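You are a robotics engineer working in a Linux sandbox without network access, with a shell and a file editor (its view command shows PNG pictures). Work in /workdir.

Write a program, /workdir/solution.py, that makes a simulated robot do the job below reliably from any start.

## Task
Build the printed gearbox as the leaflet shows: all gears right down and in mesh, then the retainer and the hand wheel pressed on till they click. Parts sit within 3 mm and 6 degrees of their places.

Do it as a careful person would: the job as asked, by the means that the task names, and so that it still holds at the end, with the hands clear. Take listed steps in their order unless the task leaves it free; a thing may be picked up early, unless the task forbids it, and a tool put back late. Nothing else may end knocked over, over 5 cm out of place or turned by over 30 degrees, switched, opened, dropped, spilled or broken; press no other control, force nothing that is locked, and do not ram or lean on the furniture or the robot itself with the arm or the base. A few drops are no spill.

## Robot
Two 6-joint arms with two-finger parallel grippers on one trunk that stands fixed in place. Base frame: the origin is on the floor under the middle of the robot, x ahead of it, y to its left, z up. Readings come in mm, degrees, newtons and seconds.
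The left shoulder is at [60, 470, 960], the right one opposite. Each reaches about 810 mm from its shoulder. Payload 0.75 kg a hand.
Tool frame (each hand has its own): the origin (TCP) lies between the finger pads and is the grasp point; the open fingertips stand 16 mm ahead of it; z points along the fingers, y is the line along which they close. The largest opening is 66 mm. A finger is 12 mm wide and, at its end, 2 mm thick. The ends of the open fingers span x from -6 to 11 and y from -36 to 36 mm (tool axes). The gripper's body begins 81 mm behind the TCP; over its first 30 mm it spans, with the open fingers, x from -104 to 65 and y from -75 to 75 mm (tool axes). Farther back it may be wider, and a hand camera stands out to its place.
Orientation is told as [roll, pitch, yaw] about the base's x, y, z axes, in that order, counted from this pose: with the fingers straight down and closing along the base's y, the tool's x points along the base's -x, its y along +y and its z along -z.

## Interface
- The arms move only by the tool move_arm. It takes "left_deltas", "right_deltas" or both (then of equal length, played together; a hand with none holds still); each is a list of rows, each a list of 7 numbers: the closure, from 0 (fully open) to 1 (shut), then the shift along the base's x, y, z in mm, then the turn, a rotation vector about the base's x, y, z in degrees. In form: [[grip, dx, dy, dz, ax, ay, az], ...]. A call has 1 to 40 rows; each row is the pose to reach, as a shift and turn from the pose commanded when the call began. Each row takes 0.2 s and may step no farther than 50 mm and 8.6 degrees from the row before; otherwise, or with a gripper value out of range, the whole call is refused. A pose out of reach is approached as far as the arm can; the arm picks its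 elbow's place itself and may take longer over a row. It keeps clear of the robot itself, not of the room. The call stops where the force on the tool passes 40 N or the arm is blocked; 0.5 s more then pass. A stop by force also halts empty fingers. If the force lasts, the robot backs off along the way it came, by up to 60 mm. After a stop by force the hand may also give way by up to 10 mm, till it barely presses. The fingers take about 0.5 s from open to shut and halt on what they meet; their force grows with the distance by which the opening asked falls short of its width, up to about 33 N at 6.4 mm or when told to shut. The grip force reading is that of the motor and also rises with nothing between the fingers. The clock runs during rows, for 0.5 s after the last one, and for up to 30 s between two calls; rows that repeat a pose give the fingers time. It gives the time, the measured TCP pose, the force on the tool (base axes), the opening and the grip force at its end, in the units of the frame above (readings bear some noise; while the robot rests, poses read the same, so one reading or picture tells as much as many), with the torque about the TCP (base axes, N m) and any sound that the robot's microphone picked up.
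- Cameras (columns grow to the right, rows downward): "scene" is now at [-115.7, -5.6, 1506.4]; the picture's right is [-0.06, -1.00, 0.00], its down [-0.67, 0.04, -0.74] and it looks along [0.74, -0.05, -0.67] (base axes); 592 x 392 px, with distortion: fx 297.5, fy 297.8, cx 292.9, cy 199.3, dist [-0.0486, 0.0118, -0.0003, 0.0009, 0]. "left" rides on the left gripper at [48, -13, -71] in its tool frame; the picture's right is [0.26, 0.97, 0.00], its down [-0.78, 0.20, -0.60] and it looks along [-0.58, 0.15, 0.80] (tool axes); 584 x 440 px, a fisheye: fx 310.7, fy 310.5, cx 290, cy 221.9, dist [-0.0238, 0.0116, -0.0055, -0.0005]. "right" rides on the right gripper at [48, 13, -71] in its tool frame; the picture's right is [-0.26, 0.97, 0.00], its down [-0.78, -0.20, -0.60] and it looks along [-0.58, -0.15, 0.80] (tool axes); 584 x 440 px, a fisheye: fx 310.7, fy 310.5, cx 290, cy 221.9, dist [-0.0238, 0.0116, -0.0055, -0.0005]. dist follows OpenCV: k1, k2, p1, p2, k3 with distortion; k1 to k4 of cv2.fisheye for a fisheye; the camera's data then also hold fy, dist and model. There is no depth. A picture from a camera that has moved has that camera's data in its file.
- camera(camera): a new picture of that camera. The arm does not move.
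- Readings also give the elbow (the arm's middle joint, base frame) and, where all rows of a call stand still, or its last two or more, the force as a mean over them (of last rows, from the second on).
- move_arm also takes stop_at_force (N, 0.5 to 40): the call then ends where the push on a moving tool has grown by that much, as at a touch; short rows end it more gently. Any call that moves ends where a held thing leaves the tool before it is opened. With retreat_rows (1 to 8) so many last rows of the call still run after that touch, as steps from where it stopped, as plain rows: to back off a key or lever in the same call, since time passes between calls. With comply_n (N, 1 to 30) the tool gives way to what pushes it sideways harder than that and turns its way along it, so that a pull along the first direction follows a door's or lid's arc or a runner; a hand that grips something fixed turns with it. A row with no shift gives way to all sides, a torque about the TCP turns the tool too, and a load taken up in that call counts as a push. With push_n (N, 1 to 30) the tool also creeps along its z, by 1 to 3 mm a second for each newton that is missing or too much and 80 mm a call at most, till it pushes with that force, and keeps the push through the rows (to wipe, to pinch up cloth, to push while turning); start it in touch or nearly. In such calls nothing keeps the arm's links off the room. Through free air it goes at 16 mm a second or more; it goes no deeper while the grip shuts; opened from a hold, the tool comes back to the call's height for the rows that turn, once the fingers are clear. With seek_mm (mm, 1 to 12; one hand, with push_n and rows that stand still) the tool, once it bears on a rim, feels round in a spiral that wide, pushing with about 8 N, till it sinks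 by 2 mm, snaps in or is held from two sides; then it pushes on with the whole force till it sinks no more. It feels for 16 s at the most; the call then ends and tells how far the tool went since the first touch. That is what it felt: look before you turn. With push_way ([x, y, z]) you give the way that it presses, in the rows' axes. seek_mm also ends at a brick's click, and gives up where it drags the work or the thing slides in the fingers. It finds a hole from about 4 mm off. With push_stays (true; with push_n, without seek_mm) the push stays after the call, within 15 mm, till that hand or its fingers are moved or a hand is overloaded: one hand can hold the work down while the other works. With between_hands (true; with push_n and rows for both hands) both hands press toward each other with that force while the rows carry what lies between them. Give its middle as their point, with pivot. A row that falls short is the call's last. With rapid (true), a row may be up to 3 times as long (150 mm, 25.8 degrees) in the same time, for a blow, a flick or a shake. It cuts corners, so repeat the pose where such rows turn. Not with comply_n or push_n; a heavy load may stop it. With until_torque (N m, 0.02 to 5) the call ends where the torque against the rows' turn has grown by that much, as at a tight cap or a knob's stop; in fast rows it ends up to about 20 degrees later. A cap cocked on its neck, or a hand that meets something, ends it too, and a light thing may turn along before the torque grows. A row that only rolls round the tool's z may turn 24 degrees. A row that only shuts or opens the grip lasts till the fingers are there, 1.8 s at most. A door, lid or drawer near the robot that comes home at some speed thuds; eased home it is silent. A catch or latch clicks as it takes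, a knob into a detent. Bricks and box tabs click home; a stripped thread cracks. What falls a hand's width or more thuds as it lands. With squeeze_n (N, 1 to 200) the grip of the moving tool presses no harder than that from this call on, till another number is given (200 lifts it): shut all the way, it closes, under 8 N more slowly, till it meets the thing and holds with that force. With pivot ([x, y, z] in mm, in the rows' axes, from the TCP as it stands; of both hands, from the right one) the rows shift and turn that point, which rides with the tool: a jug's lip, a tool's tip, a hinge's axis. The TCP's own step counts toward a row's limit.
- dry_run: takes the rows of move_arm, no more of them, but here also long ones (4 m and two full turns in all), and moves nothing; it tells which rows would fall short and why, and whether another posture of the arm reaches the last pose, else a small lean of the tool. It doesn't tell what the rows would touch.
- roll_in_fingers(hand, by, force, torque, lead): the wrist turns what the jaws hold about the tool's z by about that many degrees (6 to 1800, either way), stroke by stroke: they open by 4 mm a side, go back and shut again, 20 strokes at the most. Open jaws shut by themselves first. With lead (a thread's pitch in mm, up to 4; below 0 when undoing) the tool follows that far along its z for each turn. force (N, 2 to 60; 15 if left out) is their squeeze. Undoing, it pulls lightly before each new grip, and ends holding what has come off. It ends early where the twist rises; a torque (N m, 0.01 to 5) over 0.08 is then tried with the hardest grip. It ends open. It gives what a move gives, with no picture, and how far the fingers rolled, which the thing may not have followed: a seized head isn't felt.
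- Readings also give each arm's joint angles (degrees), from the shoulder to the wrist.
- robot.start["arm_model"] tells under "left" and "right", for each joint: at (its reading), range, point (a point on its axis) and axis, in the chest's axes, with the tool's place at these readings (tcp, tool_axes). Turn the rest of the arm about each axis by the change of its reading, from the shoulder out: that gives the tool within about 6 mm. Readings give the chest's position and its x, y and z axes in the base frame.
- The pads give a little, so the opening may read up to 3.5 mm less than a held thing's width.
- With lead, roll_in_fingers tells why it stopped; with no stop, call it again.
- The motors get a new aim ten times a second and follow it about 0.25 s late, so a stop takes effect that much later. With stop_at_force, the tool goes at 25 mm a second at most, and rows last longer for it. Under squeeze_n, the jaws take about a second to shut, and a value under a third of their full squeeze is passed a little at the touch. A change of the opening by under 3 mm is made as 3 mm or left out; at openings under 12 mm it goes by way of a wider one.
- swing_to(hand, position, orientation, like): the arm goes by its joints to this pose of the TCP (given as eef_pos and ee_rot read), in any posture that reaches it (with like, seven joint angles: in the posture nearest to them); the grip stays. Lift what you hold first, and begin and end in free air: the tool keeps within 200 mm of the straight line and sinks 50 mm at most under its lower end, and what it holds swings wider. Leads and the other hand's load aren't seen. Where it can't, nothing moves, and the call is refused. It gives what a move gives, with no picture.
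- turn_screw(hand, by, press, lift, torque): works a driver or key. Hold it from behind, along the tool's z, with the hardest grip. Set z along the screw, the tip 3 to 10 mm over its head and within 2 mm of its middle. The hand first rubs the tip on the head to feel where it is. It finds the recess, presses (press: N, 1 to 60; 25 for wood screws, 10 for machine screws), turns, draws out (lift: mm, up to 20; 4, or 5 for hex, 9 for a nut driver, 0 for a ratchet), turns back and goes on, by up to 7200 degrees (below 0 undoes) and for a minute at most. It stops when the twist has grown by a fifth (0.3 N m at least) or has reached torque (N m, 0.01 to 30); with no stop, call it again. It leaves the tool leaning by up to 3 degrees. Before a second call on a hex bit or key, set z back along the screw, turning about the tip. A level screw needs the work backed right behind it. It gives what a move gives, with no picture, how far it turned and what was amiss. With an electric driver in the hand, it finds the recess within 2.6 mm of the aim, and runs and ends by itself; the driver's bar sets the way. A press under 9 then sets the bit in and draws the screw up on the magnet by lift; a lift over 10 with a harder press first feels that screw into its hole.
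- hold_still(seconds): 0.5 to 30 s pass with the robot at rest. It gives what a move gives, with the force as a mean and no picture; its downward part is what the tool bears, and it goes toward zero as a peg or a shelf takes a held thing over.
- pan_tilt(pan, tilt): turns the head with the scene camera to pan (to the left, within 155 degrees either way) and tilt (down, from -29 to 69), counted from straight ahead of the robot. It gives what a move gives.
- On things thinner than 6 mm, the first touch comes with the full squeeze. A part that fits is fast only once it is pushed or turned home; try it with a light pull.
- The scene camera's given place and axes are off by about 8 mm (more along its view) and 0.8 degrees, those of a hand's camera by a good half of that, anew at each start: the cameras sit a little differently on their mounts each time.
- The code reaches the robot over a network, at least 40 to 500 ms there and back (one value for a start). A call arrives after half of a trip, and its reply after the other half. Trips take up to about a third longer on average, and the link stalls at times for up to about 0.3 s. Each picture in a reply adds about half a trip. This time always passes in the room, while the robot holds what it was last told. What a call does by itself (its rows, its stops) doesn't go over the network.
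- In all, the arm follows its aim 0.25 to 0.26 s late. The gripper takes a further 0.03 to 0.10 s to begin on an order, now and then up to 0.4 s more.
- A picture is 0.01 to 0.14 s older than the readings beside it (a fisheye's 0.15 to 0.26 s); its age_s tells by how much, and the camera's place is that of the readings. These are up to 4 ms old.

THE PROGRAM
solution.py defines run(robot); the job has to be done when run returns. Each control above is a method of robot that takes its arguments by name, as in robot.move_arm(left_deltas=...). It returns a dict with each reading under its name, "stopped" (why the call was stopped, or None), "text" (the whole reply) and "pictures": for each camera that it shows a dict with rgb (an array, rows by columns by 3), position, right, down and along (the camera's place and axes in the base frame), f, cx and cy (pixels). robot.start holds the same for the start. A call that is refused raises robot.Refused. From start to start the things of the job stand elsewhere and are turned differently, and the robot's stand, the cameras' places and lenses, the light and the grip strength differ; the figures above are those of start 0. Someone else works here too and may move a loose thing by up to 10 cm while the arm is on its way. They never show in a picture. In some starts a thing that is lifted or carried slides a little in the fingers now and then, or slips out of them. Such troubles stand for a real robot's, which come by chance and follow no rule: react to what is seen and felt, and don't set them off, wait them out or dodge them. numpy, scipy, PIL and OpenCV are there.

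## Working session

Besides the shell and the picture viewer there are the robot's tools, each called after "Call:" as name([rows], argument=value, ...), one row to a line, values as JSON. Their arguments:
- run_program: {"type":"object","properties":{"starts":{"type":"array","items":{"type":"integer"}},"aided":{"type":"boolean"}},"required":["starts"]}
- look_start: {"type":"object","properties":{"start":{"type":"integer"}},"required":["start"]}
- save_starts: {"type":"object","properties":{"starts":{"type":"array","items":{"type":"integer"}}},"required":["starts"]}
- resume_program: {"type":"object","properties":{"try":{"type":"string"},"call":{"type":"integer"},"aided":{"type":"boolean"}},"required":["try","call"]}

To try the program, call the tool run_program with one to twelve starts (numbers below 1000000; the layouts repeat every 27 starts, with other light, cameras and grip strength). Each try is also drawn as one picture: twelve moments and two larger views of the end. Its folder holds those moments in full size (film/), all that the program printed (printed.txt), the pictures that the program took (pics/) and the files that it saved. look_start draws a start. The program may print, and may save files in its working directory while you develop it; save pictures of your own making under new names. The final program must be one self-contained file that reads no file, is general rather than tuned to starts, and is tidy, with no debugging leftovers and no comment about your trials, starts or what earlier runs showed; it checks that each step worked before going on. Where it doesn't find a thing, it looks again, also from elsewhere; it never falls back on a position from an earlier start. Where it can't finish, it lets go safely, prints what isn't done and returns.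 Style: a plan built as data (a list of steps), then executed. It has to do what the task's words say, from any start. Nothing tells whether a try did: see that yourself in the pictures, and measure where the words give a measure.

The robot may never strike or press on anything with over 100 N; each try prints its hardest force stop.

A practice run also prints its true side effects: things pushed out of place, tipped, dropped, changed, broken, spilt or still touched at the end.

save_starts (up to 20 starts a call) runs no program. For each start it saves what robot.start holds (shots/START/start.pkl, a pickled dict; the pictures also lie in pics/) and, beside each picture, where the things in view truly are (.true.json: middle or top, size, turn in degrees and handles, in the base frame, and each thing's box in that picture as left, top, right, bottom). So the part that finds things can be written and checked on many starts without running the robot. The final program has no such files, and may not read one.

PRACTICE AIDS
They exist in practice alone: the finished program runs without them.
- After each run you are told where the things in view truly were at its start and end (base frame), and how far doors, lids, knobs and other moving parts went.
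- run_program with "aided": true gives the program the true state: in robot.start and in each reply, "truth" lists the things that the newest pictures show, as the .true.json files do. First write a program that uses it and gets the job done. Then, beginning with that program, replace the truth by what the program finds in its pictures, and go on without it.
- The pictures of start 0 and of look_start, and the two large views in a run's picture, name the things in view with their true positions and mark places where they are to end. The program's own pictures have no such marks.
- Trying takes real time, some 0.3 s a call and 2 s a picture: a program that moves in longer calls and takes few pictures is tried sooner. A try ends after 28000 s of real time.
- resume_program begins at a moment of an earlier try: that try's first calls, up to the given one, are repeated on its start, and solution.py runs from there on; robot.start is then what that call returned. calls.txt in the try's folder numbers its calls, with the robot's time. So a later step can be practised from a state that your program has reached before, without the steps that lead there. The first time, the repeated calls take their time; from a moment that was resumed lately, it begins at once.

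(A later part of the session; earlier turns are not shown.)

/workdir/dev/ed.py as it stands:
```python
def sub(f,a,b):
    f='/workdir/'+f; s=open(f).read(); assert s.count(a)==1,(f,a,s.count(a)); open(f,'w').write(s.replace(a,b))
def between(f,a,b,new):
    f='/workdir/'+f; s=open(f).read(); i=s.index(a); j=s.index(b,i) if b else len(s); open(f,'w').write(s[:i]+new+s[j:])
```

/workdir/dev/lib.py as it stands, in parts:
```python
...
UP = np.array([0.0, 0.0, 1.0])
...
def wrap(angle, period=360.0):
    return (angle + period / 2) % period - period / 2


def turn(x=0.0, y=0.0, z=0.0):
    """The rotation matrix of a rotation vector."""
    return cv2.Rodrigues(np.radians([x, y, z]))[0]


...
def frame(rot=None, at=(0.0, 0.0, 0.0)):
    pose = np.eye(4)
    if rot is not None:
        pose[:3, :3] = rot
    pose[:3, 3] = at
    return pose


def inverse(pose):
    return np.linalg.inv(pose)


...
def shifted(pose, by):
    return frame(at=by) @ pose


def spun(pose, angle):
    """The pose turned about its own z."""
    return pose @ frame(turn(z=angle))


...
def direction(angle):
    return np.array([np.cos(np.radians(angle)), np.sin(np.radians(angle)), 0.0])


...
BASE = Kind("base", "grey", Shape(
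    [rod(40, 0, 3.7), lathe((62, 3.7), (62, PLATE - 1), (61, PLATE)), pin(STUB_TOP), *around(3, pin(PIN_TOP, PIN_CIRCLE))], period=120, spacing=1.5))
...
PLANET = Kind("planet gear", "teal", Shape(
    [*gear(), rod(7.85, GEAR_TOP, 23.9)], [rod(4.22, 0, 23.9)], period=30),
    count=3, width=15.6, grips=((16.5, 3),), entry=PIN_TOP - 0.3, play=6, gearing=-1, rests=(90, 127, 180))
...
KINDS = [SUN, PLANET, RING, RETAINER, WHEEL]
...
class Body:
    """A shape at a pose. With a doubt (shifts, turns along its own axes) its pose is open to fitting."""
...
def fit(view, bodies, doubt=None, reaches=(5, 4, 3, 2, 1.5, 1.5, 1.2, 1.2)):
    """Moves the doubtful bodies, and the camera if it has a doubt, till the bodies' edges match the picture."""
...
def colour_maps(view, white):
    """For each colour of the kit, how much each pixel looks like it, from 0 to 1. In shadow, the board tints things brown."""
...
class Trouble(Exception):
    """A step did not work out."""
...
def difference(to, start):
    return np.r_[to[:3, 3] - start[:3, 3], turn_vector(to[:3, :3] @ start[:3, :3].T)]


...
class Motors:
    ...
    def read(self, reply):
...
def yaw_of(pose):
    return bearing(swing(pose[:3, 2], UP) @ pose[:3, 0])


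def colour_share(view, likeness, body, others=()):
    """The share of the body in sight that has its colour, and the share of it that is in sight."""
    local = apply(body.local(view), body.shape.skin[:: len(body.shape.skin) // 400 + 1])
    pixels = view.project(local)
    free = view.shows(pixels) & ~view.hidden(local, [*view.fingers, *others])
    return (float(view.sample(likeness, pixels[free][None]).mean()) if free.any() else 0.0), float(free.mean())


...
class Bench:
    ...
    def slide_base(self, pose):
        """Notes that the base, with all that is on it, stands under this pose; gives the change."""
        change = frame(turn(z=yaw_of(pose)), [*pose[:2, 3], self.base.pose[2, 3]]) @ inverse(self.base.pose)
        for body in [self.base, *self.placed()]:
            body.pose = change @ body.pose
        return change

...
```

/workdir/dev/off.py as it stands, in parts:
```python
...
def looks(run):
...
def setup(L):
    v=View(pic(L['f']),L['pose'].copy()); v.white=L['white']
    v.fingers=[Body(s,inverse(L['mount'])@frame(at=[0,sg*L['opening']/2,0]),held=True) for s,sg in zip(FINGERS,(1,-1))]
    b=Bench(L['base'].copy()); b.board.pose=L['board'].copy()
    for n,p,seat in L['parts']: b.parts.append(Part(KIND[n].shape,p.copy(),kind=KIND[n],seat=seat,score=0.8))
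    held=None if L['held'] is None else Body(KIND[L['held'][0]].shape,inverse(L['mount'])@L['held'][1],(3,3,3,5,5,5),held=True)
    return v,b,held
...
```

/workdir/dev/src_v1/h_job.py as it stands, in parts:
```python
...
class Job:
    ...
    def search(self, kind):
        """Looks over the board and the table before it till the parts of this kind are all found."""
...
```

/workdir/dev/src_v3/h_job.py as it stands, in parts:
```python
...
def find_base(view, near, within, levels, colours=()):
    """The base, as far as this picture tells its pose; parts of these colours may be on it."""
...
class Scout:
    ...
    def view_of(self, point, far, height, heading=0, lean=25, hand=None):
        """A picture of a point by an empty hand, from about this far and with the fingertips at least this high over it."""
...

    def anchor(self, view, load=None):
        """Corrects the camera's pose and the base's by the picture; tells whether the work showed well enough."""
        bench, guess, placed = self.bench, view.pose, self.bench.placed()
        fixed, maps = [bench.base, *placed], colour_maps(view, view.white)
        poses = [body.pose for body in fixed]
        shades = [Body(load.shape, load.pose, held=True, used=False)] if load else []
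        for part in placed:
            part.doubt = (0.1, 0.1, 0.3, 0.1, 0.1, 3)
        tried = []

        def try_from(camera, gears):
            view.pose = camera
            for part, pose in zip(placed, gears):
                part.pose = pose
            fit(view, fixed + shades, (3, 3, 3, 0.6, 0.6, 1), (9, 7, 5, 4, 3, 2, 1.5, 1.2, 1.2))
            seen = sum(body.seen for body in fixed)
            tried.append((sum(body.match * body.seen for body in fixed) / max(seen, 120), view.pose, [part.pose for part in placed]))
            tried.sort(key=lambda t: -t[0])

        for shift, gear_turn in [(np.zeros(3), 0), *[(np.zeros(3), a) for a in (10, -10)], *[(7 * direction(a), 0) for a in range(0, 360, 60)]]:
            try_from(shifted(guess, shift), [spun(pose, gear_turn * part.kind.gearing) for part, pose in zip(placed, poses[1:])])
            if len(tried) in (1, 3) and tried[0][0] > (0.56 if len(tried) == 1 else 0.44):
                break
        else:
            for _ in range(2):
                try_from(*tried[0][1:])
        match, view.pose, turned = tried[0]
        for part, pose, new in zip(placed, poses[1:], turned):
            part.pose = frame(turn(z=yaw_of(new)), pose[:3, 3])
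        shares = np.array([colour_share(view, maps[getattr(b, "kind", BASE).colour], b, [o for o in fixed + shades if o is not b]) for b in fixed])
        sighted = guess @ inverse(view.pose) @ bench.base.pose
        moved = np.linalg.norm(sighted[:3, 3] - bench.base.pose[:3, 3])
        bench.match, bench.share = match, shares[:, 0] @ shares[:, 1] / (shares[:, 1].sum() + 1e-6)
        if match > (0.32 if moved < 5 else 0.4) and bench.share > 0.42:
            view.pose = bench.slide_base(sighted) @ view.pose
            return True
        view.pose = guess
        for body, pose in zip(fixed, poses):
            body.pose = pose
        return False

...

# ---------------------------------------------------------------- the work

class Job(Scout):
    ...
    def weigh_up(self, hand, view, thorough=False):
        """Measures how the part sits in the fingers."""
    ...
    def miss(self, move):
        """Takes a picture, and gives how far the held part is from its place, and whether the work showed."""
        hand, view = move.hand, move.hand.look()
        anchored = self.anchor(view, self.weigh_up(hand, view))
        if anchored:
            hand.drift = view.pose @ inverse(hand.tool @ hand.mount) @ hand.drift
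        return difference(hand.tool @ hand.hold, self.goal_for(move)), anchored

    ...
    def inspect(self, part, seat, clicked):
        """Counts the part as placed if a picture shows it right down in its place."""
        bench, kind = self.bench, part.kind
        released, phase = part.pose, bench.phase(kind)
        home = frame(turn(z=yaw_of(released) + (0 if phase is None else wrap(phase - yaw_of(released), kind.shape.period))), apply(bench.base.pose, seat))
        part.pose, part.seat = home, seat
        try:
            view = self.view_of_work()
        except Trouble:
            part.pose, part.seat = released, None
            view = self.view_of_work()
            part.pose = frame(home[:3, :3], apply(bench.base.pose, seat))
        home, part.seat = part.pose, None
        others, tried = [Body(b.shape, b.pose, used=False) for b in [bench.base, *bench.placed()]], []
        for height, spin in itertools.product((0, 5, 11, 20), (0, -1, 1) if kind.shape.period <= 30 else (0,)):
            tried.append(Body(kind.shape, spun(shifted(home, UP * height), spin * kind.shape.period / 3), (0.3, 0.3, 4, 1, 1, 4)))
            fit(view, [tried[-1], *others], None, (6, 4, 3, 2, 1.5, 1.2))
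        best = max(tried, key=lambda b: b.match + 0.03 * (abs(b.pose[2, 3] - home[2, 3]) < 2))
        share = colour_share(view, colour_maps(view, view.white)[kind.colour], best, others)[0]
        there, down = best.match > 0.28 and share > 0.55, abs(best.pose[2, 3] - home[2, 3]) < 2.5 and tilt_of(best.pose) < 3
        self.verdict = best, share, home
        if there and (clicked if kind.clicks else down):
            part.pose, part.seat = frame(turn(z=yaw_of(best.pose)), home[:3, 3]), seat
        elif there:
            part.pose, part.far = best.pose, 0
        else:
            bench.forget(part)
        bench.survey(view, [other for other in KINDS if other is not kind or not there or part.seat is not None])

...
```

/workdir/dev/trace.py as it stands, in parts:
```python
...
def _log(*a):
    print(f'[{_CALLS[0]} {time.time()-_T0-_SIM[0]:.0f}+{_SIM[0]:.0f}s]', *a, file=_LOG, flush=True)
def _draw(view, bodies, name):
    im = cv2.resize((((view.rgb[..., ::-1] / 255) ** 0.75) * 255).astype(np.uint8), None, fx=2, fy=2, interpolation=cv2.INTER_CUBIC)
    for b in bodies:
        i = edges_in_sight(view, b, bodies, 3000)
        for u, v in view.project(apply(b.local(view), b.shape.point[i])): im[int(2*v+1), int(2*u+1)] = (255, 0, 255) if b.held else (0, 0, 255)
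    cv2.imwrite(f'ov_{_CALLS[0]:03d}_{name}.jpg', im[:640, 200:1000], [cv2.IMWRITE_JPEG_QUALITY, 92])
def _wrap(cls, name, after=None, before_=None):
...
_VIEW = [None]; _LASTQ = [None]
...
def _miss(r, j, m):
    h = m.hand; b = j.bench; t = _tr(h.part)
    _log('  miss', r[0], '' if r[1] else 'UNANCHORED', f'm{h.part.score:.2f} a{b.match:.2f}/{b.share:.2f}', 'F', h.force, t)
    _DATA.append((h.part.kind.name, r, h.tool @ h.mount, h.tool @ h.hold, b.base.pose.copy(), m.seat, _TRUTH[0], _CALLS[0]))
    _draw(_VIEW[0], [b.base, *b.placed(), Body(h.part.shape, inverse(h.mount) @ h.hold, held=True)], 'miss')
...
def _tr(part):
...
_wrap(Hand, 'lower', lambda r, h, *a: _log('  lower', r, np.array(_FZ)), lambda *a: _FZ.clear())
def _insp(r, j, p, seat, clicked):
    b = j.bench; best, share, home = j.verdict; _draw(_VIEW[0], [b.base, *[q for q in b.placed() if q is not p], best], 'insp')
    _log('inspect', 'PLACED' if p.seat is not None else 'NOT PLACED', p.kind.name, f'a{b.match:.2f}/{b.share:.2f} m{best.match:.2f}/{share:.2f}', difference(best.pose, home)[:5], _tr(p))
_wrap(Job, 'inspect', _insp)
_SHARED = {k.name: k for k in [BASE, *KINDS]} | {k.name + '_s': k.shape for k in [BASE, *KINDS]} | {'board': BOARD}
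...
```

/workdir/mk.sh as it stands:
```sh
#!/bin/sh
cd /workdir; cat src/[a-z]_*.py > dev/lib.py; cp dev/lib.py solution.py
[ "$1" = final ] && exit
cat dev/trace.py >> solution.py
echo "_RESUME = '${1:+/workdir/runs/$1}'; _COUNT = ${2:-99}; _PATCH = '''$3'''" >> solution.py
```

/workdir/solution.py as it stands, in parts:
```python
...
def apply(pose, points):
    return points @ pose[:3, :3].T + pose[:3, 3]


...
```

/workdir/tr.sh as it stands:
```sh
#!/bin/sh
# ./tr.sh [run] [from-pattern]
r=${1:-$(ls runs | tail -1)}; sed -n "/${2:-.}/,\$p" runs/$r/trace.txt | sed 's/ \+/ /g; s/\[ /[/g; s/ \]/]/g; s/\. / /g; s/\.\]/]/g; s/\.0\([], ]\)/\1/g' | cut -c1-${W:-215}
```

```bash
cd /workdir; W=190 ./tr.sh 031_start100 | sed -n '71,140p'; ls runs/031_start100/ | head -60; cat dev/off.py; cat dev/mont.py
```

```text
[338 203+721s] miss [-0.6 -0.3 15.6 0.1 -0.2 -3.9] m0.61 a0.34/0.42 F [-4.6 -5.5 1.1] TRUE [-1 0 33] t0 y100 base [557 -65 -87]
[340 204+728s] miss [0.2 -1.7 14.5 0 -0.4 0.2] m0.62 a0.32/0.45 F [5 6.4 -2.8] TRUE [0 -2 32] t0 y104 base [557 -65 -87]
[342 205+732s] miss [-0.8 -0.1 15.2 0.5 -0 0.3] m0.61 a0.32/0.45 F [-1.2 -0.6 -2.3] TRUE [-1 0 33] t0 y104 base [557 -65 -87]
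[346 205+759s] lower True [0.4 0.3 2.7 1.4]
[347 207+760s] miss [-0.7 1.3 7.5 0.3 -0 0.1] UNANCHORED m0.55 a0.32/0.42 F [1.2 1.2 1.4] TRUE [-1 2 26] t0 y104 base [557 -65 -87]
[350 207+808s] lower False [2.2 6.9]
[351 208+810s] miss [0.8 2.1 5 0.3 -0.2 -1.4] m0.54 a0.33/0.44 F [-0.4 -2 -0.6] TRUE [0 2 24] t1 y104 base [557 -65 -87]
[356 214+847s] inspect PLACED ring gear a0.45/0.53 m0.61/0.81 [-0.4 0.5 0.3 -0.2 -0] TRUE [0 1 17] t0 y101 base [554 -58 -82]
[356 214+847s] == retainer pressed on till it clicks
[356 214+847s] plan right retain [587.4 -258.4 747.7] tilt 0 yaw 20 s0.75 d177 cost 0.3 pick hd 15 ln 25 open 48 -> home [550 -56] hd 45 ln 25 drop 0 q [53 58 45]
[358 215+855s] looked -> retain [587.1 -258.2 748.1] tilt 0 yaw 20 s0.98 d180
[358 216+855s] plan right retain [587.1 -258.2 748.1] tilt 0 yaw 20 s0.98 d180 cost 0.3 pick hd 20 ln 25 open 48 -> home [550 -56] hd 50 ln 25 drop 0 q [53 57 46]
[361 216+860s] follow True m0.70 [587.2 -258.1 748.3] 0
[363 216+863s] follow True m0.61 [587.3 -258.1 748.3] 0
[366 217+879s] held retainer m0.58 open 25 change [-3.5 0 -0.9 -0.2 0.3 -0.9] tip [5.8 -0 19.2]
[366 217+879s] put cost 0.1 home [550 -56] hd 51 ln 25 drop 0 q [54 55 47]
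[368 219+886s] miss [-0.6 2.2 45.9 -0.8 0.4 0.1] m0.56 a0.38/0.48 F [-5.3 -3.4 -0.4] TRUE [6 10 84] t0 y-40 base [554 -58 -82]
[370 222+893s] miss [-0.5 0.8 36.9 -0.7 0.3 -1.2] m0.59 a0.36/0.46 F [1.5 1.2 0.5] TRUE [5 8 75] t0 y-40 base [554 -58 -82]
[374 222+915s] lower False [-1.6 2.4 5]
[375 224+917s] miss [-0.9 -1.2 31.2 1 -0.7 0.7] m0.57 a0.37/0.46 F [-2.3 -1.5 0.3] TRUE [6 7 70] t1 y-39 base [554 -58 -82]
[382 224+976s] lower True [1 -0.1 0.3 0.4 2.1 0.8 3.5]
[383 226+978s] miss [-0.5 -0.4 1.5 0.3 0.1 -0.5] m0.60 a0.36/0.43 F [-2.6 -2 3.5] TRUE [7 8 39] t1 y-40 base [553 -58 -82]
[384 226+1000s] bear -> [1.7 2.4 12.3] 809.1
[385 226+1008s] bear -> [-4.1 -3.8 7.1] 809.4
[386 226+1017s] bear -> [1.3 1.1 16.8] 808.8
[387 226+1026s] SAID ['heard: snap']
[387 226+1026s] bear -> [10.1 7.2 19.3] 807.9
[388 226+1035s] bear -> [-0.4 -0.1 21.9] 807.7
[394 228+1051s] inspect PLACED retainer a0.49/0.57 m0.68/0.98 [0.1 -0.2 0.4 -0 -0.2] TRUE [7 8 38] t0 y-39 base [553 -58 -82]
[394 228+1051s] == hand wheel pressed on till it clicks
[394 228+1051s] plan right hand w [464.4 70.4 749.3] tilt 0 yaw 14 s0.67 d188 cost 0.5 pick hd 54 ln 35 open 55 -> home [549 -57] hd 40 ln 35 drop 0 q [46 71 28]
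[396 229+1056s] looked -> hand w [463.3 70 748.2] tilt 0 yaw 14 s0.89 d145
[396 229+1056s] plan right hand w [463.3 70 748.2] tilt 0 yaw 14 s0.89 d145 cost 0.7 pick hd 54 ln 35 open 55 -> home [549 -57] hd 40 ln 35 drop 0 q [46 71 28]
[399 229+1061s] follow True m0.53 [463.5 70.3 748.1] 0
[401 229+1064s] follow True m0.44 [463.6 70 748] 0
[404 232+1077s] held hand wheel m0.49 open 32.8 change [-0.6 -0.3 0.1 -0.1 0.4 -0.1] tip [4.1 3.3 7.4]
[404 232+1077s] put cost 0 home [549 -57] hd 40 ln 35 drop 0 q [46 71 28]
[406 233+1086s] miss [0.2 0.2 25.2 -0.1 -0.5 0.2] m0.52 a0.48/0.61 F [4.5 4.8 -2] TRUE [0 0 91] t1 y-94 base [553 -58 -82]
[408 233+1090s] miss [-0.1 0.6 16.6 -0.2 -0.1 0.2] m0.53 a0.46/0.59 F [-3.9 -3.4 0] TRUE [0 0 83] t1 y-94 base [553 -58 -82]
[413 233+1115s] lower True [0.9 1.8 1.4 0.9 0.3]
[414 234+1116s] miss [-0.3 -1 3.7 -0.1 0.1 0.1] m0.50 a0.45/0.55 F [-0.9 -1.9 0.3] TRUE [0 -1 70] t0 y-94 base [553 -58 -82]
[415 234+1129s] lower True [1.9]
[416 236+1131s] miss [0.6 0.1 1 0 0.1 0.1] m0.48 a0.44/0.53 F [-4.1 -3.2 1.9] TRUE [1 0 67] t1 y-94 base [553 -58 -82]
[417 236+1155s] bear -> [2.2 0.2 10] 828.0
[418 236+1165s] bear -> [1.5 -0.7 12.1] 827.9
[419 236+1173s] bear -> [1.3 1.8 15.2] 827.8
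[420 236+1181s] SAID ['heard: snap']
[420 236+1181s] bear -> [3.4 2.9 20.5] 826.7
[421 236+1188s] bear -> [3.6 3.4 23.5] 826.2
[427 238+1204s] inspect PLACED hand wheel a0.49/0.62 m0.52/0.85 [0 -0 -0.1 0 -0.1] TRUE [0 0 66] t0 y-94 base [553 -58 -82]
[427 238+1204s] == hands clear
[429 238+1209s] end
calls.txt
data.pkl
film
film.png
ov_199_held.jpg
ov_219_held.jpg
ov_221_miss.jpg
ov_228_miss.jpg
ov_234_miss.jpg
ov_240_miss.jpg
ov_246_miss.jpg
ov_270_held.jpg
ov_272_miss.jpg
ov_278_miss.jpg
ov_284_miss.jpg
ov_290_miss.jpg
ov_296_miss.jpg
ov_322_held.jpg
ov_324_miss.jpg
ov_330_miss.jpg
ov_336_miss.jpg
ov_338_miss.jpg
ov_340_miss.jpg
ov_342_miss.jpg
ov_347_miss.jpg
ov_351_miss.jpg
ov_356_insp.jpg
ov_366_held.jpg
ov_368_miss.jpg
ov_370_miss.jpg
ov_375_miss.jpg
ov_383_miss.jpg
ov_394_insp.jpg
ov_404_held.jpg
ov_406_miss.jpg
ov_408_miss.jpg
ov_414_miss.jpg
ov_416_miss.jpg
ov_427_insp.jpg
pics
printed.txt
snap_178_deliver.pkl
snap_188_step.pkl
snap_199_deliver.pkl
snap_219_deliver.pkl
snap_270_deliver.pkl
snap_322_deliver.pkl
snap_356_step.pkl
snap_366_deliver.pkl
snap_394_step.pkl
snap_404_deliver.pkl
snap_427_step.pkl
solution.py
states.pkl
trace.txt
"""offline helpers: rebuild the views of a run"""
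import sys, os, json, pickle, glob
os.environ['OMP_NUM_THREADS']='1'
sys.path.insert(0,'/workdir/dev')
from lib import *
import lib
from mont import mont
np.set_printoptions(suppress=True, linewidth=220, precision=2)
KIND={k.name:k for k in KINDS}
def pic(png):
    j=json.load(open(png[:-4]+'.json')); j['rgb']=cv2.imread(png)[...,::-1].copy()
    for a,b in(('fx','f'),):
        if b not in j: j[b]=j[a]
    return j
def looks(run):
    run='/workdir/runs/'+run
    st=pickle.load(open(run+'/states.pkl','rb'))
    files=[f for f in sorted(glob.glob(run+'/pics/*.png')) if not f.endswith('scene.png') and not os.path.basename(f).startswith('000')]
    files=files[-len(st):]
    out={}
    for f,(call,side,pose,mount,opening,white,held,base,board,parts) in zip(files,st):
        assert side in f
        out[call]=dict(f=f,side=side,pose=pose,mount=mount,opening=opening,white=white,held=held,base=base,board=board,parts=parts)
    return out
def setup(L):
    v=View(pic(L['f']),L['pose'].copy()); v.white=L['white']
    v.fingers=[Body(s,inverse(L['mount'])@frame(at=[0,sg*L['opening']/2,0]),held=True) for s,sg in zip(FINGERS,(1,-1))]
    b=Bench(L['base'].copy()); b.board.pose=L['board'].copy()
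    for n,p,seat in L['parts']: b.parts.append(Part(KIND[n].shape,p.copy(),kind=KIND[n],seat=seat,score=0.8))
    held=None if L['held'] is None else Body(KIND[L['held'][0]].shape,inverse(L['mount'])@L['held'][1],(3,3,3,5,5,5),held=True)
    return v,b,held
def draw(view,bodies,z=2,crop=None,gamma=0.7):
    im=cv2.resize((((view.rgb[...,::-1]/255)**gamma)*255).astype(np.uint8),None,fx=z,fy=z,interpolation=cv2.INTER_CUBIC)
    for b in bodies:
        if not b.used: continue
        i=edges_in_sight(view,b,bodies,3000)
        for u,w in view.project(apply(b.local(view),b.shape.point[i])):
            cv2.circle(im,(int(z*(u+.5)),int(z*(w+.5))),1 if z>3 else 0,(255,0,255) if b.held else (0,0,255),-1)
    if crop: im=im[crop[1]*z:crop[3]*z,crop[0]*z:crop[2]*z]
    return im
class _Fake:
    Refused=RuntimeError
def snap(path):
    """job (and rest) of a snapshot"""
    shared={k.name:k for k in [BASE,*KINDS]}|{k.name+'_s':k.shape for k in [BASE,*KINDS]}|{'board':BOARD,'robot':_Fake()}
    u=pickle.Unpickler(open('/workdir/runs/'+path,'rb')); u.persistent_load=shared.__getitem__
    step,(top,objs)=u.load()
    made=[object.__new__(getattr(lib,n)) for n,_ in objs]
    def dec(o):
        if isinstance(o,tuple) and len(o)==2 and isinstance(o[0],str) and o[0]=='@': return made[o[1]]
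        return [dec(v) for v in o] if isinstance(o,list) else o
    for m,(_,d) in zip(made,objs): m.__dict__.update({k:dec(v) for k,v in d.items()})
    return dec(top)
import sys, cv2, numpy as np, os
def mont(files,out,cols=3,scale=1.0,crop=None):
    ims=[]
    for f in files:
        im=cv2.imread(f) if isinstance(f,str) else f
        if crop: im=im[crop[1]:crop[3],crop[0]:crop[2]]
        im=cv2.resize(im,None,fx=scale,fy=scale,interpolation=cv2.INTER_CUBIC if scale>1 else cv2.INTER_AREA)
        if isinstance(f,str): cv2.putText(im,os.path.basename(f)[:-4],(4,14),0,0.5,(0,255,255),1)
        ims.append(im)
    h=max(i.shape[0] for i in ims); w=max(i.shape[1] for i in ims)
    ims=[cv2.copyMakeBorder(i,0,h-i.shape[0],0,w-i.shape[1],0) for i in ims]
    while len(ims)%cols: ims.append(np.zeros_like(ims[0]))
    cv2.imwrite(out,np.vstack([np.hstack(ims[i:i+cols]) for i in range(0,len(ims),cols)]))
if __name__=='__main__':
    out,cols,scale=sys.argv[1:4]; mont(sys.argv[4:],out,int(cols),float(scale))
```

View /workdir/runs/031_start100/ov_234_miss.jpg

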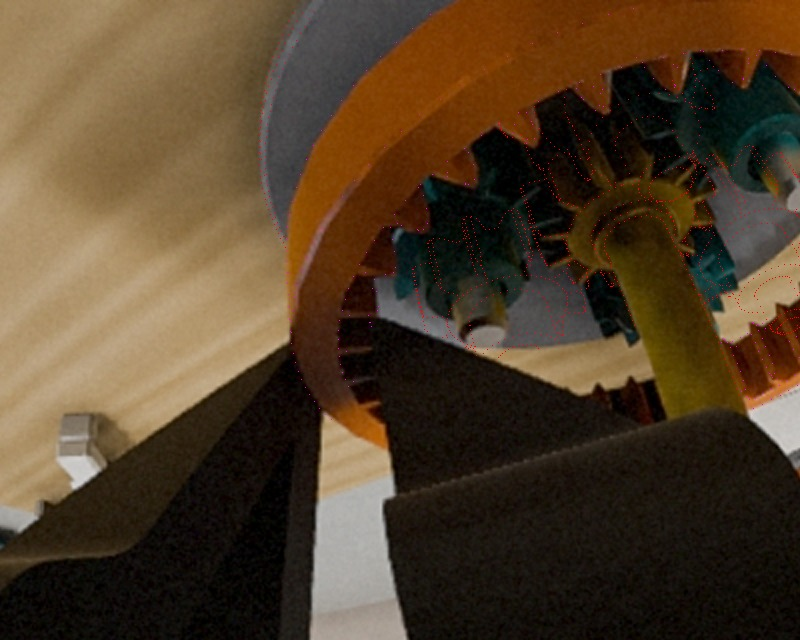

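```bash
cd /workdir; for k in sun planet ring retainer hand; do echo $k; grep -h "inspect" runs/028*/trace.txt runs/029*/trace.txt runs/030*/trace.txt | grep "PLACED $k" | sed 's/.* a\([0-9.]*\)\/\([0-9.]*\) .*/\1 \2/' | python3 -c "
import sys,numpy as np
a=np.array([l.split() for l in sys.stdin],float); print(len(a),np.percentile(a[:,0],[0,5,50]),np.percentile(a[:,1],[0,5,50]))"; done; grep -h " miss " runs/029*/trace.txt runs/030*/trace.txt | grep -v UNANCH | sed 's/.* a\([0-9.]*\)\/\([0-9.]*\) .*/\1 \2/' | python3 -c "
import sys,numpy as np
a=np.array([l.split() for l in sys.stdin],float); print(len(a),np.percentile(a[:,0],[0,1,5,50]),np.percentile(a[:,1],[0,1,5,50]))"; grep -c UNANCH runs/029*/trace.txt runs/030*/trace.txt | grep -v ":0"; cat dev/t_anchor.py
```

```text
sun
31 [0.53  0.555 0.63 ] [0.85 0.86 0.9 ]
planet
93 [0.5  0.51 0.59] [0.86 0.89 0.92]
ring
31 [0.5   0.515 0.59 ] [0.86 0.87 0.88]
retainer
30 [0.47   0.4745 0.56  ] [0.81  0.82  0.855]
hand
30 [0.44  0.46  0.535] [0.81 0.81 0.84]
import sys; sys.path.insert(0,'/workdir/dev')
from off import *
rng=np.random.default_rng(0)
for run in sys.argv[1:]:
    Ls=looks(run); calls=sorted(int(os.path.basename(f).split('_')[1]) for f in glob.glob(f'/workdir/runs/{run}/ov_*_miss.jpg')+glob.glob(f'/workdir/runs/{run}/ov_*_insp.jpg'))
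    for c in calls[::3]:
        out=[]
        for d in (0,10,18,30,60):
            v,b,held=setup(Ls[c]); s=object.__new__(Scout); s.bench=b; true=b.base.pose.copy()
            if held: fit(v,[held],None,(4,3,2,1.5,1.2))
            b.slide_base(shifted(true,d*direction(rng.uniform(0,360))))
            ok=s.anchor(v,held)
            out.append(f"{b.match:.2f}/{b.share:.2f}{'*%.0f'%np.linalg.norm(b.base.pose[:3,3]-true[:3,3]) if ok else '  '}")
        print(c,(Ls[c]['held'] or ['-'])[0][:4].ljust(4),*out)Traceback (most recent call last):
  File "<string>", line 3, in <module>
    a=np.array([l.split() for l in sys.stdin],float); print(len(a),np.percentile(a[:,0],[0,1,5,50]),np.percentile(a[:,1],[0,1,5,50]))
ValueError: setting an array element with a sequence. The requested array has an inhomogeneous shape after 1 dimensions. The detected shape was (729,) + inhomogeneous part.
```

View /workdir/runs/031_start100/ov_427_insp.jpg

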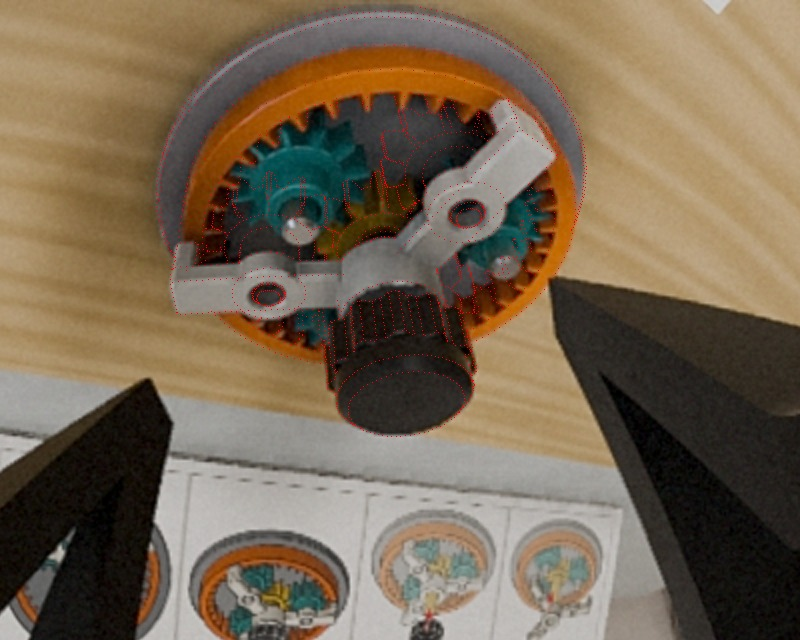

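```bash
cd /workdir; cat > dev/t_share.py <<'E'
import re,glob,numpy as np
a=[]
for f in glob.glob('runs/02[89]*/trace.txt')+glob.glob('runs/030*/trace.txt'):
    for l in open(f):
        m=re.search(r'miss .* a([\d.]+)/([\d.]+) ',l)
        if m: a.append((float(m[1]),float(m[2]),'UNANCH' in l,f,l[:8]))
b=np.array([x[:2] for x in a if not x[2]]); print(len(b),np.percentile(b[:,0],[0,1,5,50]),np.percentile(b[:,1],[0,1,5,50]))
print([x for x in a if x[2]]); print(sorted(a,key=lambda x:x[1])[:12])
E
python3 dev/t_share.py
```

```text
1064 [0.34   0.4063 0.45   0.57  ] [0.42 0.5  0.57 0.82]
[]
[(0.45, 0.42, False, 'runs/030_start11/trace.txt', '[198 233'), (0.44, 0.45, False, 'runs/030_start106/trace.txt', '[115 106'), (0.37, 0.46, False, 'runs/028_start17/trace.txt', '[176 326'), (0.44, 0.46, False, 'runs/029_start11/trace.txt', '[183 211'), (0.49, 0.47, False, 'runs/029_start11/trace.txt', '[131 169'), (0.54, 0.47, False, 'runs/029_start25/trace.txt', '[132 125'), (0.5, 0.48, False, 'runs/030_start102/trace.txt', '[129 147'), (0.54, 0.48, False, 'runs/030_start11/trace.txt', '[204 233'), (0.54, 0.49, False, 'runs/028_start1/trace.txt', '[123 206'), (0.5, 0.49, False, 'runs/028_start22/trace.txt', '[182 289'), (0.44, 0.5, False, 'runs/029_start11/trace.txt', '[99 151+'), (0.47, 0.5, False, 'runs/029_start11/trace.txt', '[185 211')]
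```

```bash
cd /workdir; cat dev/ed.py; python3 - <<'E'
import re
p='src/h_job.py'; s=open(p).read()
a=s.index('    def anchor(self, view, load=None):'); b=s.index('# ---------------------------------------------------------------- the work')
new='''    def anchor(self, view, load=None):
        """Corrects the camera's pose and the base's by the picture; tells how well the work showed, 0 if not well enough."""
        bench, guess, placed = self.bench, view.pose, [part for part in self.bench.placed() if part.used]
        fixed, maps = [bench.base, *placed], colour_maps(view, view.white)
        poses = [body.pose for body in fixed]
        shades = [Body(b.shape, b.pose, held=b.held, used=False) for b in [load, *bench.placed()] if b and b not in placed]
        for part in placed:
            part.doubt = (0.1, 0.1, 0.3, 0.1, 0.1, 3)
        tried = []

        def try_from(camera, gears):
            view.pose = camera
            for part, pose in zip(placed, gears):
                part.pose = pose
            fit(view, fixed + shades, (3, 3, 3, 0.6, 0.6, 1), (9, 7, 5, 4, 3, 2, 1.5, 1.2, 1.2))
            seen = sum(body.seen for body in fixed)
            tried.append((sum(body.match * body.seen for body in fixed) / max(seen, 120), view.pose, [part.pose for part in placed]))
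            tried.sort(key=lambda t: -t[0])

        for shift, gear_turn in [*[(np.zeros(3), a) for a in (0, 10, -10)], *[(7 * direction(a), 0) for a in range(0, 360, 60)]]:
            try_from(shifted(guess, shift), [spun(pose, gear_turn * part.kind.gearing) for part, pose in zip(placed, poses[1:])])
            if len(tried) in (1, 3) and tried[0][0] > (0.56 if len(tried) == 1 else 0.44):
                break
        else:
            for _ in range(2):
                try_from(*tried[0][1:])
        match, view.pose, turned = tried[0]
        for part, pose, new in zip(placed, poses[1:], turned):
            part.pose = frame(turn(z=yaw_of(new)), pose[:3, 3])
        shares = np.array([colour_share(view, maps[kind.colour], body, [b for b in fixed + shades if b is not body])
                           for kind, body in zip([BASE, *[part.kind for part in placed]], fixed)])
        share = shares[:, 0] @ shares[:, 1] / (shares[:, 1].sum() + 1e-6)
        sighted = guess @ inverse(view.pose) @ bench.base.pose
        moved = np.linalg.norm(sighted[:3, 3] - bench.base.pose[:3, 3])
        if match > (0.32 if moved < 5 else 0.4) and share > (0.4 if load else 0.7):
            view.pose = bench.slide_base(sighted) @ view.pose
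            return match + share
        view.pose = guess
        for body, pose in zip(fixed, poses):
            body.pose = pose
        return 0

    def trace_base(self, view):
        """Looks for a base that has been moved, and tries every way that it may be turned; tells whether it is found."""
        bench, start, camera = self.bench, self.bench.base.pose, view.pose
        base = find_base(view, start[:3, 3], 140, [start[2, 3]], [part.kind.colour for part in bench.placed()])
        period, best, best_score = 360 if 0 < len(bench.placed(PLANET)) < PLANET.count else 120, start, 0
        for spin in range(-period // 2, period // 2, 8) if base else ():
            bench.slide_base(frame(turn(z=yaw_of(start) + spin), base.pose[:3, 3]))
            score, view.pose = self.anchor(view), camera
            if score > best_score:
                best, best_score = bench.base.pose, score
        bench.slide_base(best)
        return best_score and self.anchor(view)

    def view_of_work(self):
        """An anchored picture of the base with all that is on it."""
        for far, heading in ((170, 0), (260, 0), (320, 25), (320, -25)):
            view = self.view_of(self.bench.base.pose[:3, 3] + 20 * UP, far, 60, heading)
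            if self.anchor(view) or self.trace_base(view):
                return view
        raise Trouble("the base is not to be seen")


'''
s=s[:a]+new+s[b:]
old=s[s.index('        part.pose, part.seat = home, seat\n        try:'):s.index('        others, tried = [Body(b.shape, b.pose, used=False) for b in [bench.base, *bench.placed()]], []')]
s=s.replace(old,'''        part.pose, part.seat, part.used = home, seat, False
        try:
            view = self.view_of_work()
        finally:
            home, part.seat, part.used = part.pose, None, True
''')
open(p,'w').write(s)
E
./mk.sh; cat > dev/t_moved.py <<'E'
import sys,time; sys.path.insert(0,'/workdir/dev')
from off import *
rng=np.random.default_rng(0)
mode=sys.argv[1]
for run in sys.argv[2:]:
    run=os.path.basename(run)
    Ls=looks(run); calls=sorted(int(os.path.basename(f).split('_')[1]) for f in glob.glob(f'/workdir/runs/{run}/ov_*_insp.jpg'))
    out=[]
    for c in calls:
        v,b,held=setup(Ls[c]); s=object.__new__(Scout); s.bench=b
        # the newest part only hides
        order={k:i for i,k in enumerate(KINDS)}
        new=max(b.placed()[::-1],key=lambda p:order[p.kind]); cam=v.pose.copy()
        start=[p.pose.copy() for p in [b.base,*b.placed()]]
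        full=s.anchor(v); true=b.base.pose.copy()
        if mode=='shade':
            for p,q in zip([b.base,*b.placed()],start): p.pose=q
            v.pose=cam; new.used=False
            r=s.anchor(v); d=difference(b.base.pose,true)
            out.append(f'{full:.2f}>{r:.2f}({np.linalg.norm(d[:2]):.1f},{d[5]:.1f})')
        else:
            v.pose=cam; new.used=rng.random()<0.5
            b.slide_base(spun(shifted(true,rng.uniform(15,100)*direction(rng.uniform(0,360))),rng.uniform(-60,60)))
            t=time.time(); r0=s.anchor(v); r=r0 or s.trace_base(v); d=difference(b.base.pose,true)
            out.append(f"{'!' if r0 else ''}{r:.2f}({np.linalg.norm(d[:2]):.1f},{wrap(d[5],120 if len(b.placed(PLANET)) in (0,3) else 360):.1f};{time.time()-t:.0f}s)")
    print(run[-8:],*out,flush=True)
E
(python3 dev/t_moved.py shade runs/030_* runs/029_* > /tmp/a.txt &  timeout 550 python3 dev/t_moved.py moved runs/030_start10[0-5] ; wait; cat /tmp/a.txt)
```

```text
def sub(f,a,b):
    f='/workdir/'+f; s=open(f).read(); assert s.count(a)==1,(f,a,s.count(a)); open(f,'w').write(s.replace(a,b))
def between(f,a,b,new):
    f='/workdir/'+f; s=open(f).read(); i=s.index(a); j=s.index(b,i) if b else len(s); open(f,'w').write(s[:i]+new+s[j:])
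start100 1.61(0.0,0.2;3s) 1.54(0.0,-0.2;11s) 1.52(0.1,-0.2;35s) 1.50(0.0,-0.1;19s) 1.49(0.2,0.1;21s) 1.42(0.2,-0.1;34s) 1.41(0.0,-0.1;30s)
start101 1.60(0.1,-0.1;2s) 1.54(0.0,-0.2;33s) 1.52(0.1,0.1;56s) 1.53(0.1,0.4;20s) 0.00(90.7,14.8;3s) 1.47(0.1,-0.5;36s) 1.44(0.1,0.4;35s)
start100 1.54>1.62(0.0,0.0) 1.52>1.54(0.0,0.1) 1.53>1.52(0.0,-0.1) 1.52>1.50(0.0,-0.1) 1.50>1.48(0.2,0.0) 1.44>1.38(0.1,0.0) 1.40>1.40(0.1,0.0)
start101 1.53>1.60(0.1,-0.0) 1.55>1.56(0.1,-0.2) 1.54>1.53(0.1,-0.1) 1.54>1.53(0.1,0.4) 1.43>1.40(0.1,0.0) 1.48>1.45(0.0,0.1) 1.45>1.46(0.0,-0.1)
start102 1.53>1.58(0.1,0.0) 1.56>1.56(0.0,-0.1) 1.49>1.46(0.0,0.0) 1.51>1.50(0.1,0.1) 1.47>1.45(0.2,-0.0) 1.38>1.32(0.0,-0.1) 1.39>1.37(0.0,0.1)
start103 1.52>1.54(0.1,0.0) 1.51>1.53(0.0,-0.0) 1.50>1.47(0.2,-0.1) 1.52>1.51(0.1,0.0) 1.49>1.49(0.2,-0.0) 1.44>1.39(0.0,0.0) 1.41>1.44(0.0,0.0)
start104 1.47>1.51(0.0,-0.1) 1.47>1.49(0.2,-0.5) 1.41>1.39(0.2,-0.3) 1.44>1.43(0.2,0.3) 1.49>1.46(0.2,-0.1) 1.36>1.31(0.0,-0.0) 1.32>1.33(0.0,0.1)
start105 1.52>1.56(0.0,-0.0) 1.47>1.48(0.1,-0.3) 1.50>1.47(0.1,-0.2) 1.51>1.49(0.1,0.2) 1.46>1.42(0.2,0.0) 1.44>1.38(0.1,-0.0) 1.40>1.41(0.3,0.2)
start106 1.53>1.58(0.0,0.1) 1.53>1.52(0.1,-0.3) 1.41>1.37(0.0,-0.1) 1.41>1.40(0.3,0.5) 1.47>1.43(0.5,0.0) 1.30>1.21(0.1,-0.2) 1.37>1.36(0.1,0.0)
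start107 1.52>1.54(0.0,0.0) 1.53>1.55(0.0,0.0) 1.51>1.51(0.2,-0.2) 1.52>1.51(0.3,0.2) 1.44>1.41(0.1,-0.1) 1.44>1.39(0.1,0.0) 1.42>1.43(0.0,0.0)
start108 1.54>1.59(0.0,0.0) 1.44>1.46(0.0,0.2) 1.53>1.52(0.1,0.0) 1.46>1.45(0.2,0.3) 1.45>1.46(0.5,-0.1) 1.34>1.27(0.4,-0.1) 1.35>1.36(0.1,-0.1)
start109 1.48>1.53(0.1,-0.0) 1.48>1.48(0.1,-0.4) 1.51>1.48(0.1,-0.1) 1.50>1.49(0.0,0.0) 1.42>1.41(0.2,-0.1) 1.42>1.36(0.1,0.0) 1.33>1.32(0.0,-0.0)
_start11 1.38>1.40(0.1,-0.0) 1.39>1.40(0.1,-0.4) 1.42>1.38(0.1,0.0) 1.42>1.42(0.1,0.2) 1.44>1.43(0.5,0.1) 1.31>1.23(0.1,0.0) 1.27>1.27(0.0,0.1)
start110 1.53>1.54(0.1,0.0) 1.48>1.49(0.1,0.0) 1.49>1.49(0.2,-0.2) 1.50>1.49(0.3,0.5) 1.43>1.40(0.2,-0.3) 1.44>1.38(0.1,-0.0) 1.39>1.40(0.0,0.0)
_start11 1.38>1.40(0.0,-0.0) 1.39>1.40(0.0,0.1) 1.40>1.37(0.2,0.0) 1.42>1.39(0.1,0.0) 1.39>1.42(0.2,-0.1)
_start14 1.53>1.59(0.1,-0.0) 1.54>1.55(0.1,-0.2) 1.55>1.51(0.0,0.1) 1.55>1.53(0.1,0.3) 1.45>1.44(0.5,0.1) 1.43>1.37(0.2,-0.1) 1.40>1.40(0.1,-0.0)
_start18 1.53>1.55(0.2,-0.1) 1.53>1.54(0.1,0.3) 1.52>1.52(0.1,-0.2) 1.52>1.51(0.4,0.0) 1.49>1.48(0.3,0.0) 1.46>1.41(0.1,0.0) 1.43>1.45(0.1,0.0)
_start21 1.47>1.55(0.0,-0.0) 1.47>1.47(0.1,-0.3) 1.44>1.42(0.1,0.0) 1.42>1.39(0.1,0.1) 1.37>1.40(0.2,0.1) 1.34>1.26(0.1,-0.1) 1.32>1.30(0.1,-0.0)
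_start23 1.51>1.52(0.1,-0.0) 1.49>1.50(0.1,-0.3) 1.49>1.46(0.1,-0.0) 1.52>1.51(0.1,0.2) 1.53>1.52(0.1,-0.0) 1.45>1.40(0.1,-0.1) 1.40>1.42(0.1,-0.0)
_start24 1.50>1.56(0.1,-0.1) 1.45>1.45(0.2,-1.1) 1.47>1.45(0.1,-0.1) 1.47>1.46(0.2,0.6) 1.37>1.38(0.3,0.0) 1.39>1.32(0.1,0.1) 1.36>1.35(0.0,-0.0)
_start25 1.45>1.50(0.1,-0.0) 1.47>1.47(0.1,0.3) 1.51>1.49(0.1,-0.1) 1.48>1.47(0.0,0.1) 1.43>1.39(0.3,0.1) 1.39>1.33(0.0,-0.0) 1.35>1.37(0.1,0.0)
_start26 1.46>1.48(0.1,-0.1) 1.46>1.47(0.2,-0.4) 1.47>1.45(0.1,0.0) 1.47>1.45(0.2,0.4) 1.53>1.52(0.1,0.1) 1.41>1.35(0.1,0.0) 1.39>1.40(0.1,-0.0)
9_start7 1.47>1.52(0.1,-0.1) 1.43>1.43(0.0,0.0) 1.43>1.42(0.0,0.0) 1.44>1.42(0.1,0.1) 1.46>1.45(0.3,0.1) 1.37>1.31(0.1,0.0) 1.33>1.36(0.1,-0.1)
```

```bash
cd /workdir; pgrep -af t_moved; sed -n '/def anchor/,/^# ---/p' src/h_job.py; sed -n '/def inspect/,/def set_down/p' src/h_job.py; tail -1 solution.py
```

```text
    def anchor(self, view, load=None):
        """Corrects the camera's pose and the base's by the picture; tells how well the work showed, 0 if not well enough."""
        bench, guess, placed = self.bench, view.pose, [part for part in self.bench.placed() if part.used]
        fixed, maps = [bench.base, *placed], colour_maps(view, view.white)
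        poses = [body.pose for body in fixed]
        shades = [Body(b.shape, b.pose, held=b.held, used=False) for b in [load, *bench.placed()] if b and b not in placed]
        for part in placed:
            part.doubt = (0.1, 0.1, 0.3, 0.1, 0.1, 3)
        tried = []

        def try_from(camera, gears):
            view.pose = camera
            for part, pose in zip(placed, gears):
                part.pose = pose
            fit(view, fixed + shades, (3, 3, 3, 0.6, 0.6, 1), (9, 7, 5, 4, 3, 2, 1.5, 1.2, 1.2))
            seen = sum(body.seen for body in fixed)
            tried.append((sum(body.match * body.seen for body in fixed) / max(seen, 120), view.pose, [part.pose for part in placed]))
            tried.sort(key=lambda t: -t[0])

        for shift, gear_turn in [*[(np.zeros(3), a) for a in (0, 10, -10)], *[(7 * direction(a), 0) for a in range(0, 360, 60)]]:
            try_from(shifted(guess, shift), [spun(pose, gear_turn * part.kind.gearing) for part, pose in zip(placed, poses[1:])])
            if len(tried) in (1, 3) and tried[0][0] > (0.56 if len(tried) == 1 else 0.44):
                break
        else:
            for _ in range(2):
                try_from(*tried[0][1:])
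        match, view.pose, turned = tried[0]
        for part, pose, new in zip(placed, poses[1:], turned):
            part.pose = frame(turn(z=yaw_of(new)), pose[:3, 3])
        shares = np.array([colour_share(view, maps[kind.colour], body, [b for b in fixed + shades if b is not body])
                           for kind, body in zip([BASE, *[part.kind for part in placed]], fixed)])
        share = shares[:, 0] @ shares[:, 1] / (shares[:, 1].sum() + 1e-6)
        sighted = guess @ inverse(view.pose) @ bench.base.pose
        moved = np.linalg.norm(sighted[:3, 3] - bench.base.pose[:3, 3])
        if match > (0.32 if moved < 5 else 0.4) and share > (0.4 if load else 0.7):
            view.pose = bench.slide_base(sighted) @ view.pose
            return match + share
        view.pose = guess
        for body, pose in zip(fixed, poses):
            body.pose = pose
        return 0

    def trace_base(self, view):
        """Looks for a base that has been moved, and tries every way that it may be turned; tells whether it is found."""
        bench, start, camera = self.bench, self.bench.base.pose, view.pose
        base = find_base(view, start[:3, 3], 140, [start[2, 3]], [part.kind.colour for part in bench.placed()])
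        period, best, best_score = 360 if 0 < len(bench.placed(PLANET)) < PLANET.count else 120, start, 0
        for spin in range(-period // 2, period // 2, 8) if base else ():
            bench.slide_base(frame(turn(z=yaw_of(start) + spin), base.pose[:3, 3]))
            score, view.pose = self.anchor(view), camera
            if score > best_score:
                best, best_score = bench.base.pose, score
        bench.slide_base(best)
        return best_score and self.anchor(view)

    def view_of_work(self):
        """An anchored picture of the base with all that is on it."""
        for far, heading in ((170, 0), (260, 0), (320, 25), (320, -25)):
            view = self.view_of(self.bench.base.pose[:3, 3] + 20 * UP, far, 60, heading)
            if self.anchor(view) or self.trace_base(view):
                return view
        raise Trouble("the base is not to be seen")


# ---------------------------------------------------------------- the work
    def inspect(self, part, seat, clicked):
        """Counts the part as placed if a picture shows it right down in its place."""
        bench, kind = self.bench, part.kind
        released, phase = part.pose, bench.phase(kind)
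        home = frame(turn(z=yaw_of(released) + (0 if phase is None else wrap(phase - yaw_of(released), kind.shape.period))), apply(bench.base.pose, seat))
        part.pose, part.seat, part.used = home, seat, False
        try:
            view = self.view_of_work()
        finally:
            home, part.seat, part.used = part.pose, None, True
        others, tried = [Body(b.shape, b.pose, used=False) for b in [bench.base, *bench.placed()]], []
        for height, spin in itertools.product((0, 5, 11, 20), (0, -1, 1) if kind.shape.period <= 30 else (0,)):
            tried.append(Body(kind.shape, spun(shifted(home, UP * height), spin * kind.shape.period / 3), (0.3, 0.3, 4, 1, 1, 4)))
            fit(view, [tried[-1], *others], None, (6, 4, 3, 2, 1.5, 1.2))
        best = max(tried, key=lambda b: b.match + 0.03 * (abs(b.pose[2, 3] - home[2, 3]) < 2))
        share = colour_share(view, colour_maps(view, view.white)[kind.colour], best, others)[0]
        there, down = best.match > 0.28 and share > 0.55, abs(best.pose[2, 3] - home[2, 3]) < 2.5 and tilt_of(best.pose) < 3
        self.verdict = best, share, home
        if there and (clicked if kind.clicks else down):
            part.pose, part.seat = frame(turn(z=yaw_of(best.pose)), home[:3, 3]), seat
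        elif there:
            part.pose, part.far = best.pose, 0
        else:
            bench.forget(part)
        bench.survey(view, [other for other in KINDS if other is not kind or not there or part.seat is not None])

    def set_down(self, move):
_RESUME = ''; _COUNT = 99; _PATCH = ''''''
```

```bash
cd /workdir; python3 - <<'E'
import sys; sys.path.insert(0,'dev')
from ed import *
f='src/h_job.py'
sub(f,'def anchor(self, view, load=None):','def anchor(self, view, least_share, load=None):')
sub(f,'share > (0.4 if load else 0.7):','share > least_share:')
sub(f,'''        base = find_base(view, start[:3, 3], 140, [start[2, 3]], [part.kind.colour for part in bench.placed()])
        period, best, best_score = 360 if 0 < len(bench.placed(PLANET)) < PLANET.count else 120, start, 0
        for spin in range(-period // 2, period // 2, 8) if base else ():
            bench.slide_base(frame(turn(z=yaw_of(start) + spin), base.pose[:3, 3]))
            score, view.pose = self.anchor(view), camera
''','''        base = find_base(view, start[:3, 3], 140, [start[2, 3]], [part.kind.colour for part in bench.placed()])
        spot = (base.pose if base else start)[:3, 3]
        widest, best, best_score = 180 if 0 < len(bench.placed(PLANET)) < PLANET.count else 60, start, 0
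        for spin in range(-widest, widest, 10):
            bench.slide_base(frame(turn(z=yaw_of(start) + spin), spot))
            score, view.pose = self.anchor(view, 0.6), camera
''')
sub(f,'return best_score and self.anchor(view)','return best_score and self.anchor(view, 0.6)')
sub(f,'if self.anchor(view) or self.trace_base(view):','if self.anchor(view, 0.72) or self.trace_base(view):')
sub(f,'self.anchor(view, self.weigh_up(hand, view))','self.anchor(view, 0.4, self.weigh_up(hand, view))')
sub(f,'''        self.verdict = best, share, home
''','')
t='dev/trace.py'
sub(t,"f'm{h.part.score:.2f} a{b.match:.2f}/{b.share:.2f}'","f'm{h.part.score:.2f} a{_ANCH[0]:.2f}/'")
between(t,"def _insp(r, j, p, seat, clicked):","_wrap(Job, 'inspect', _insp)",'''_ANCH = [0]; _SEEN = [None]
_wrap(Scout, 'anchor', lambda r, *a: _ANCH.__setitem__(0, r))
_wrap(Scout, 'trace_base', lambda r, j, v: _log('TROUBLE in trace_base: base search gave', r, j.bench.base.pose[:3, 3], yaw_of(j.bench.base.pose)))
def _insp(r, j, p, seat, clicked):
    b = j.bench; _draw(_VIEW[0], [b.base, *[q for q in b.placed() if q is not p], p], 'insp')
    best = Body(p.shape, p.pose, (0.3, 0.3, 4, 1, 1, 4)); fit(_VIEW[0], [best, *[Body(q.shape, q.pose, used=False) for q in [b.base, *b.placed()] if q is not p]], None, (2, 1.5, 1.2))
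    _log('inspect', 'PLACED' if p.seat is not None else 'NOT PLACED', p.kind.name, f'a{_ANCH[0]:.2f}/ m{best.match:.2f}/', best.pose[:3, 3] - apply(b.base.pose, seat), _tr(p))
''')
E
./mk.sh 030_start100/snap_178_deliver.pkl 4 "job.bench.slide_base(spun(shifted(job.bench.base.pose, np.array([-45.,-75,0])), 22))"; python3 -c "import ast;ast.parse(open('solution.py').read())"
```

```text
(no output)
```

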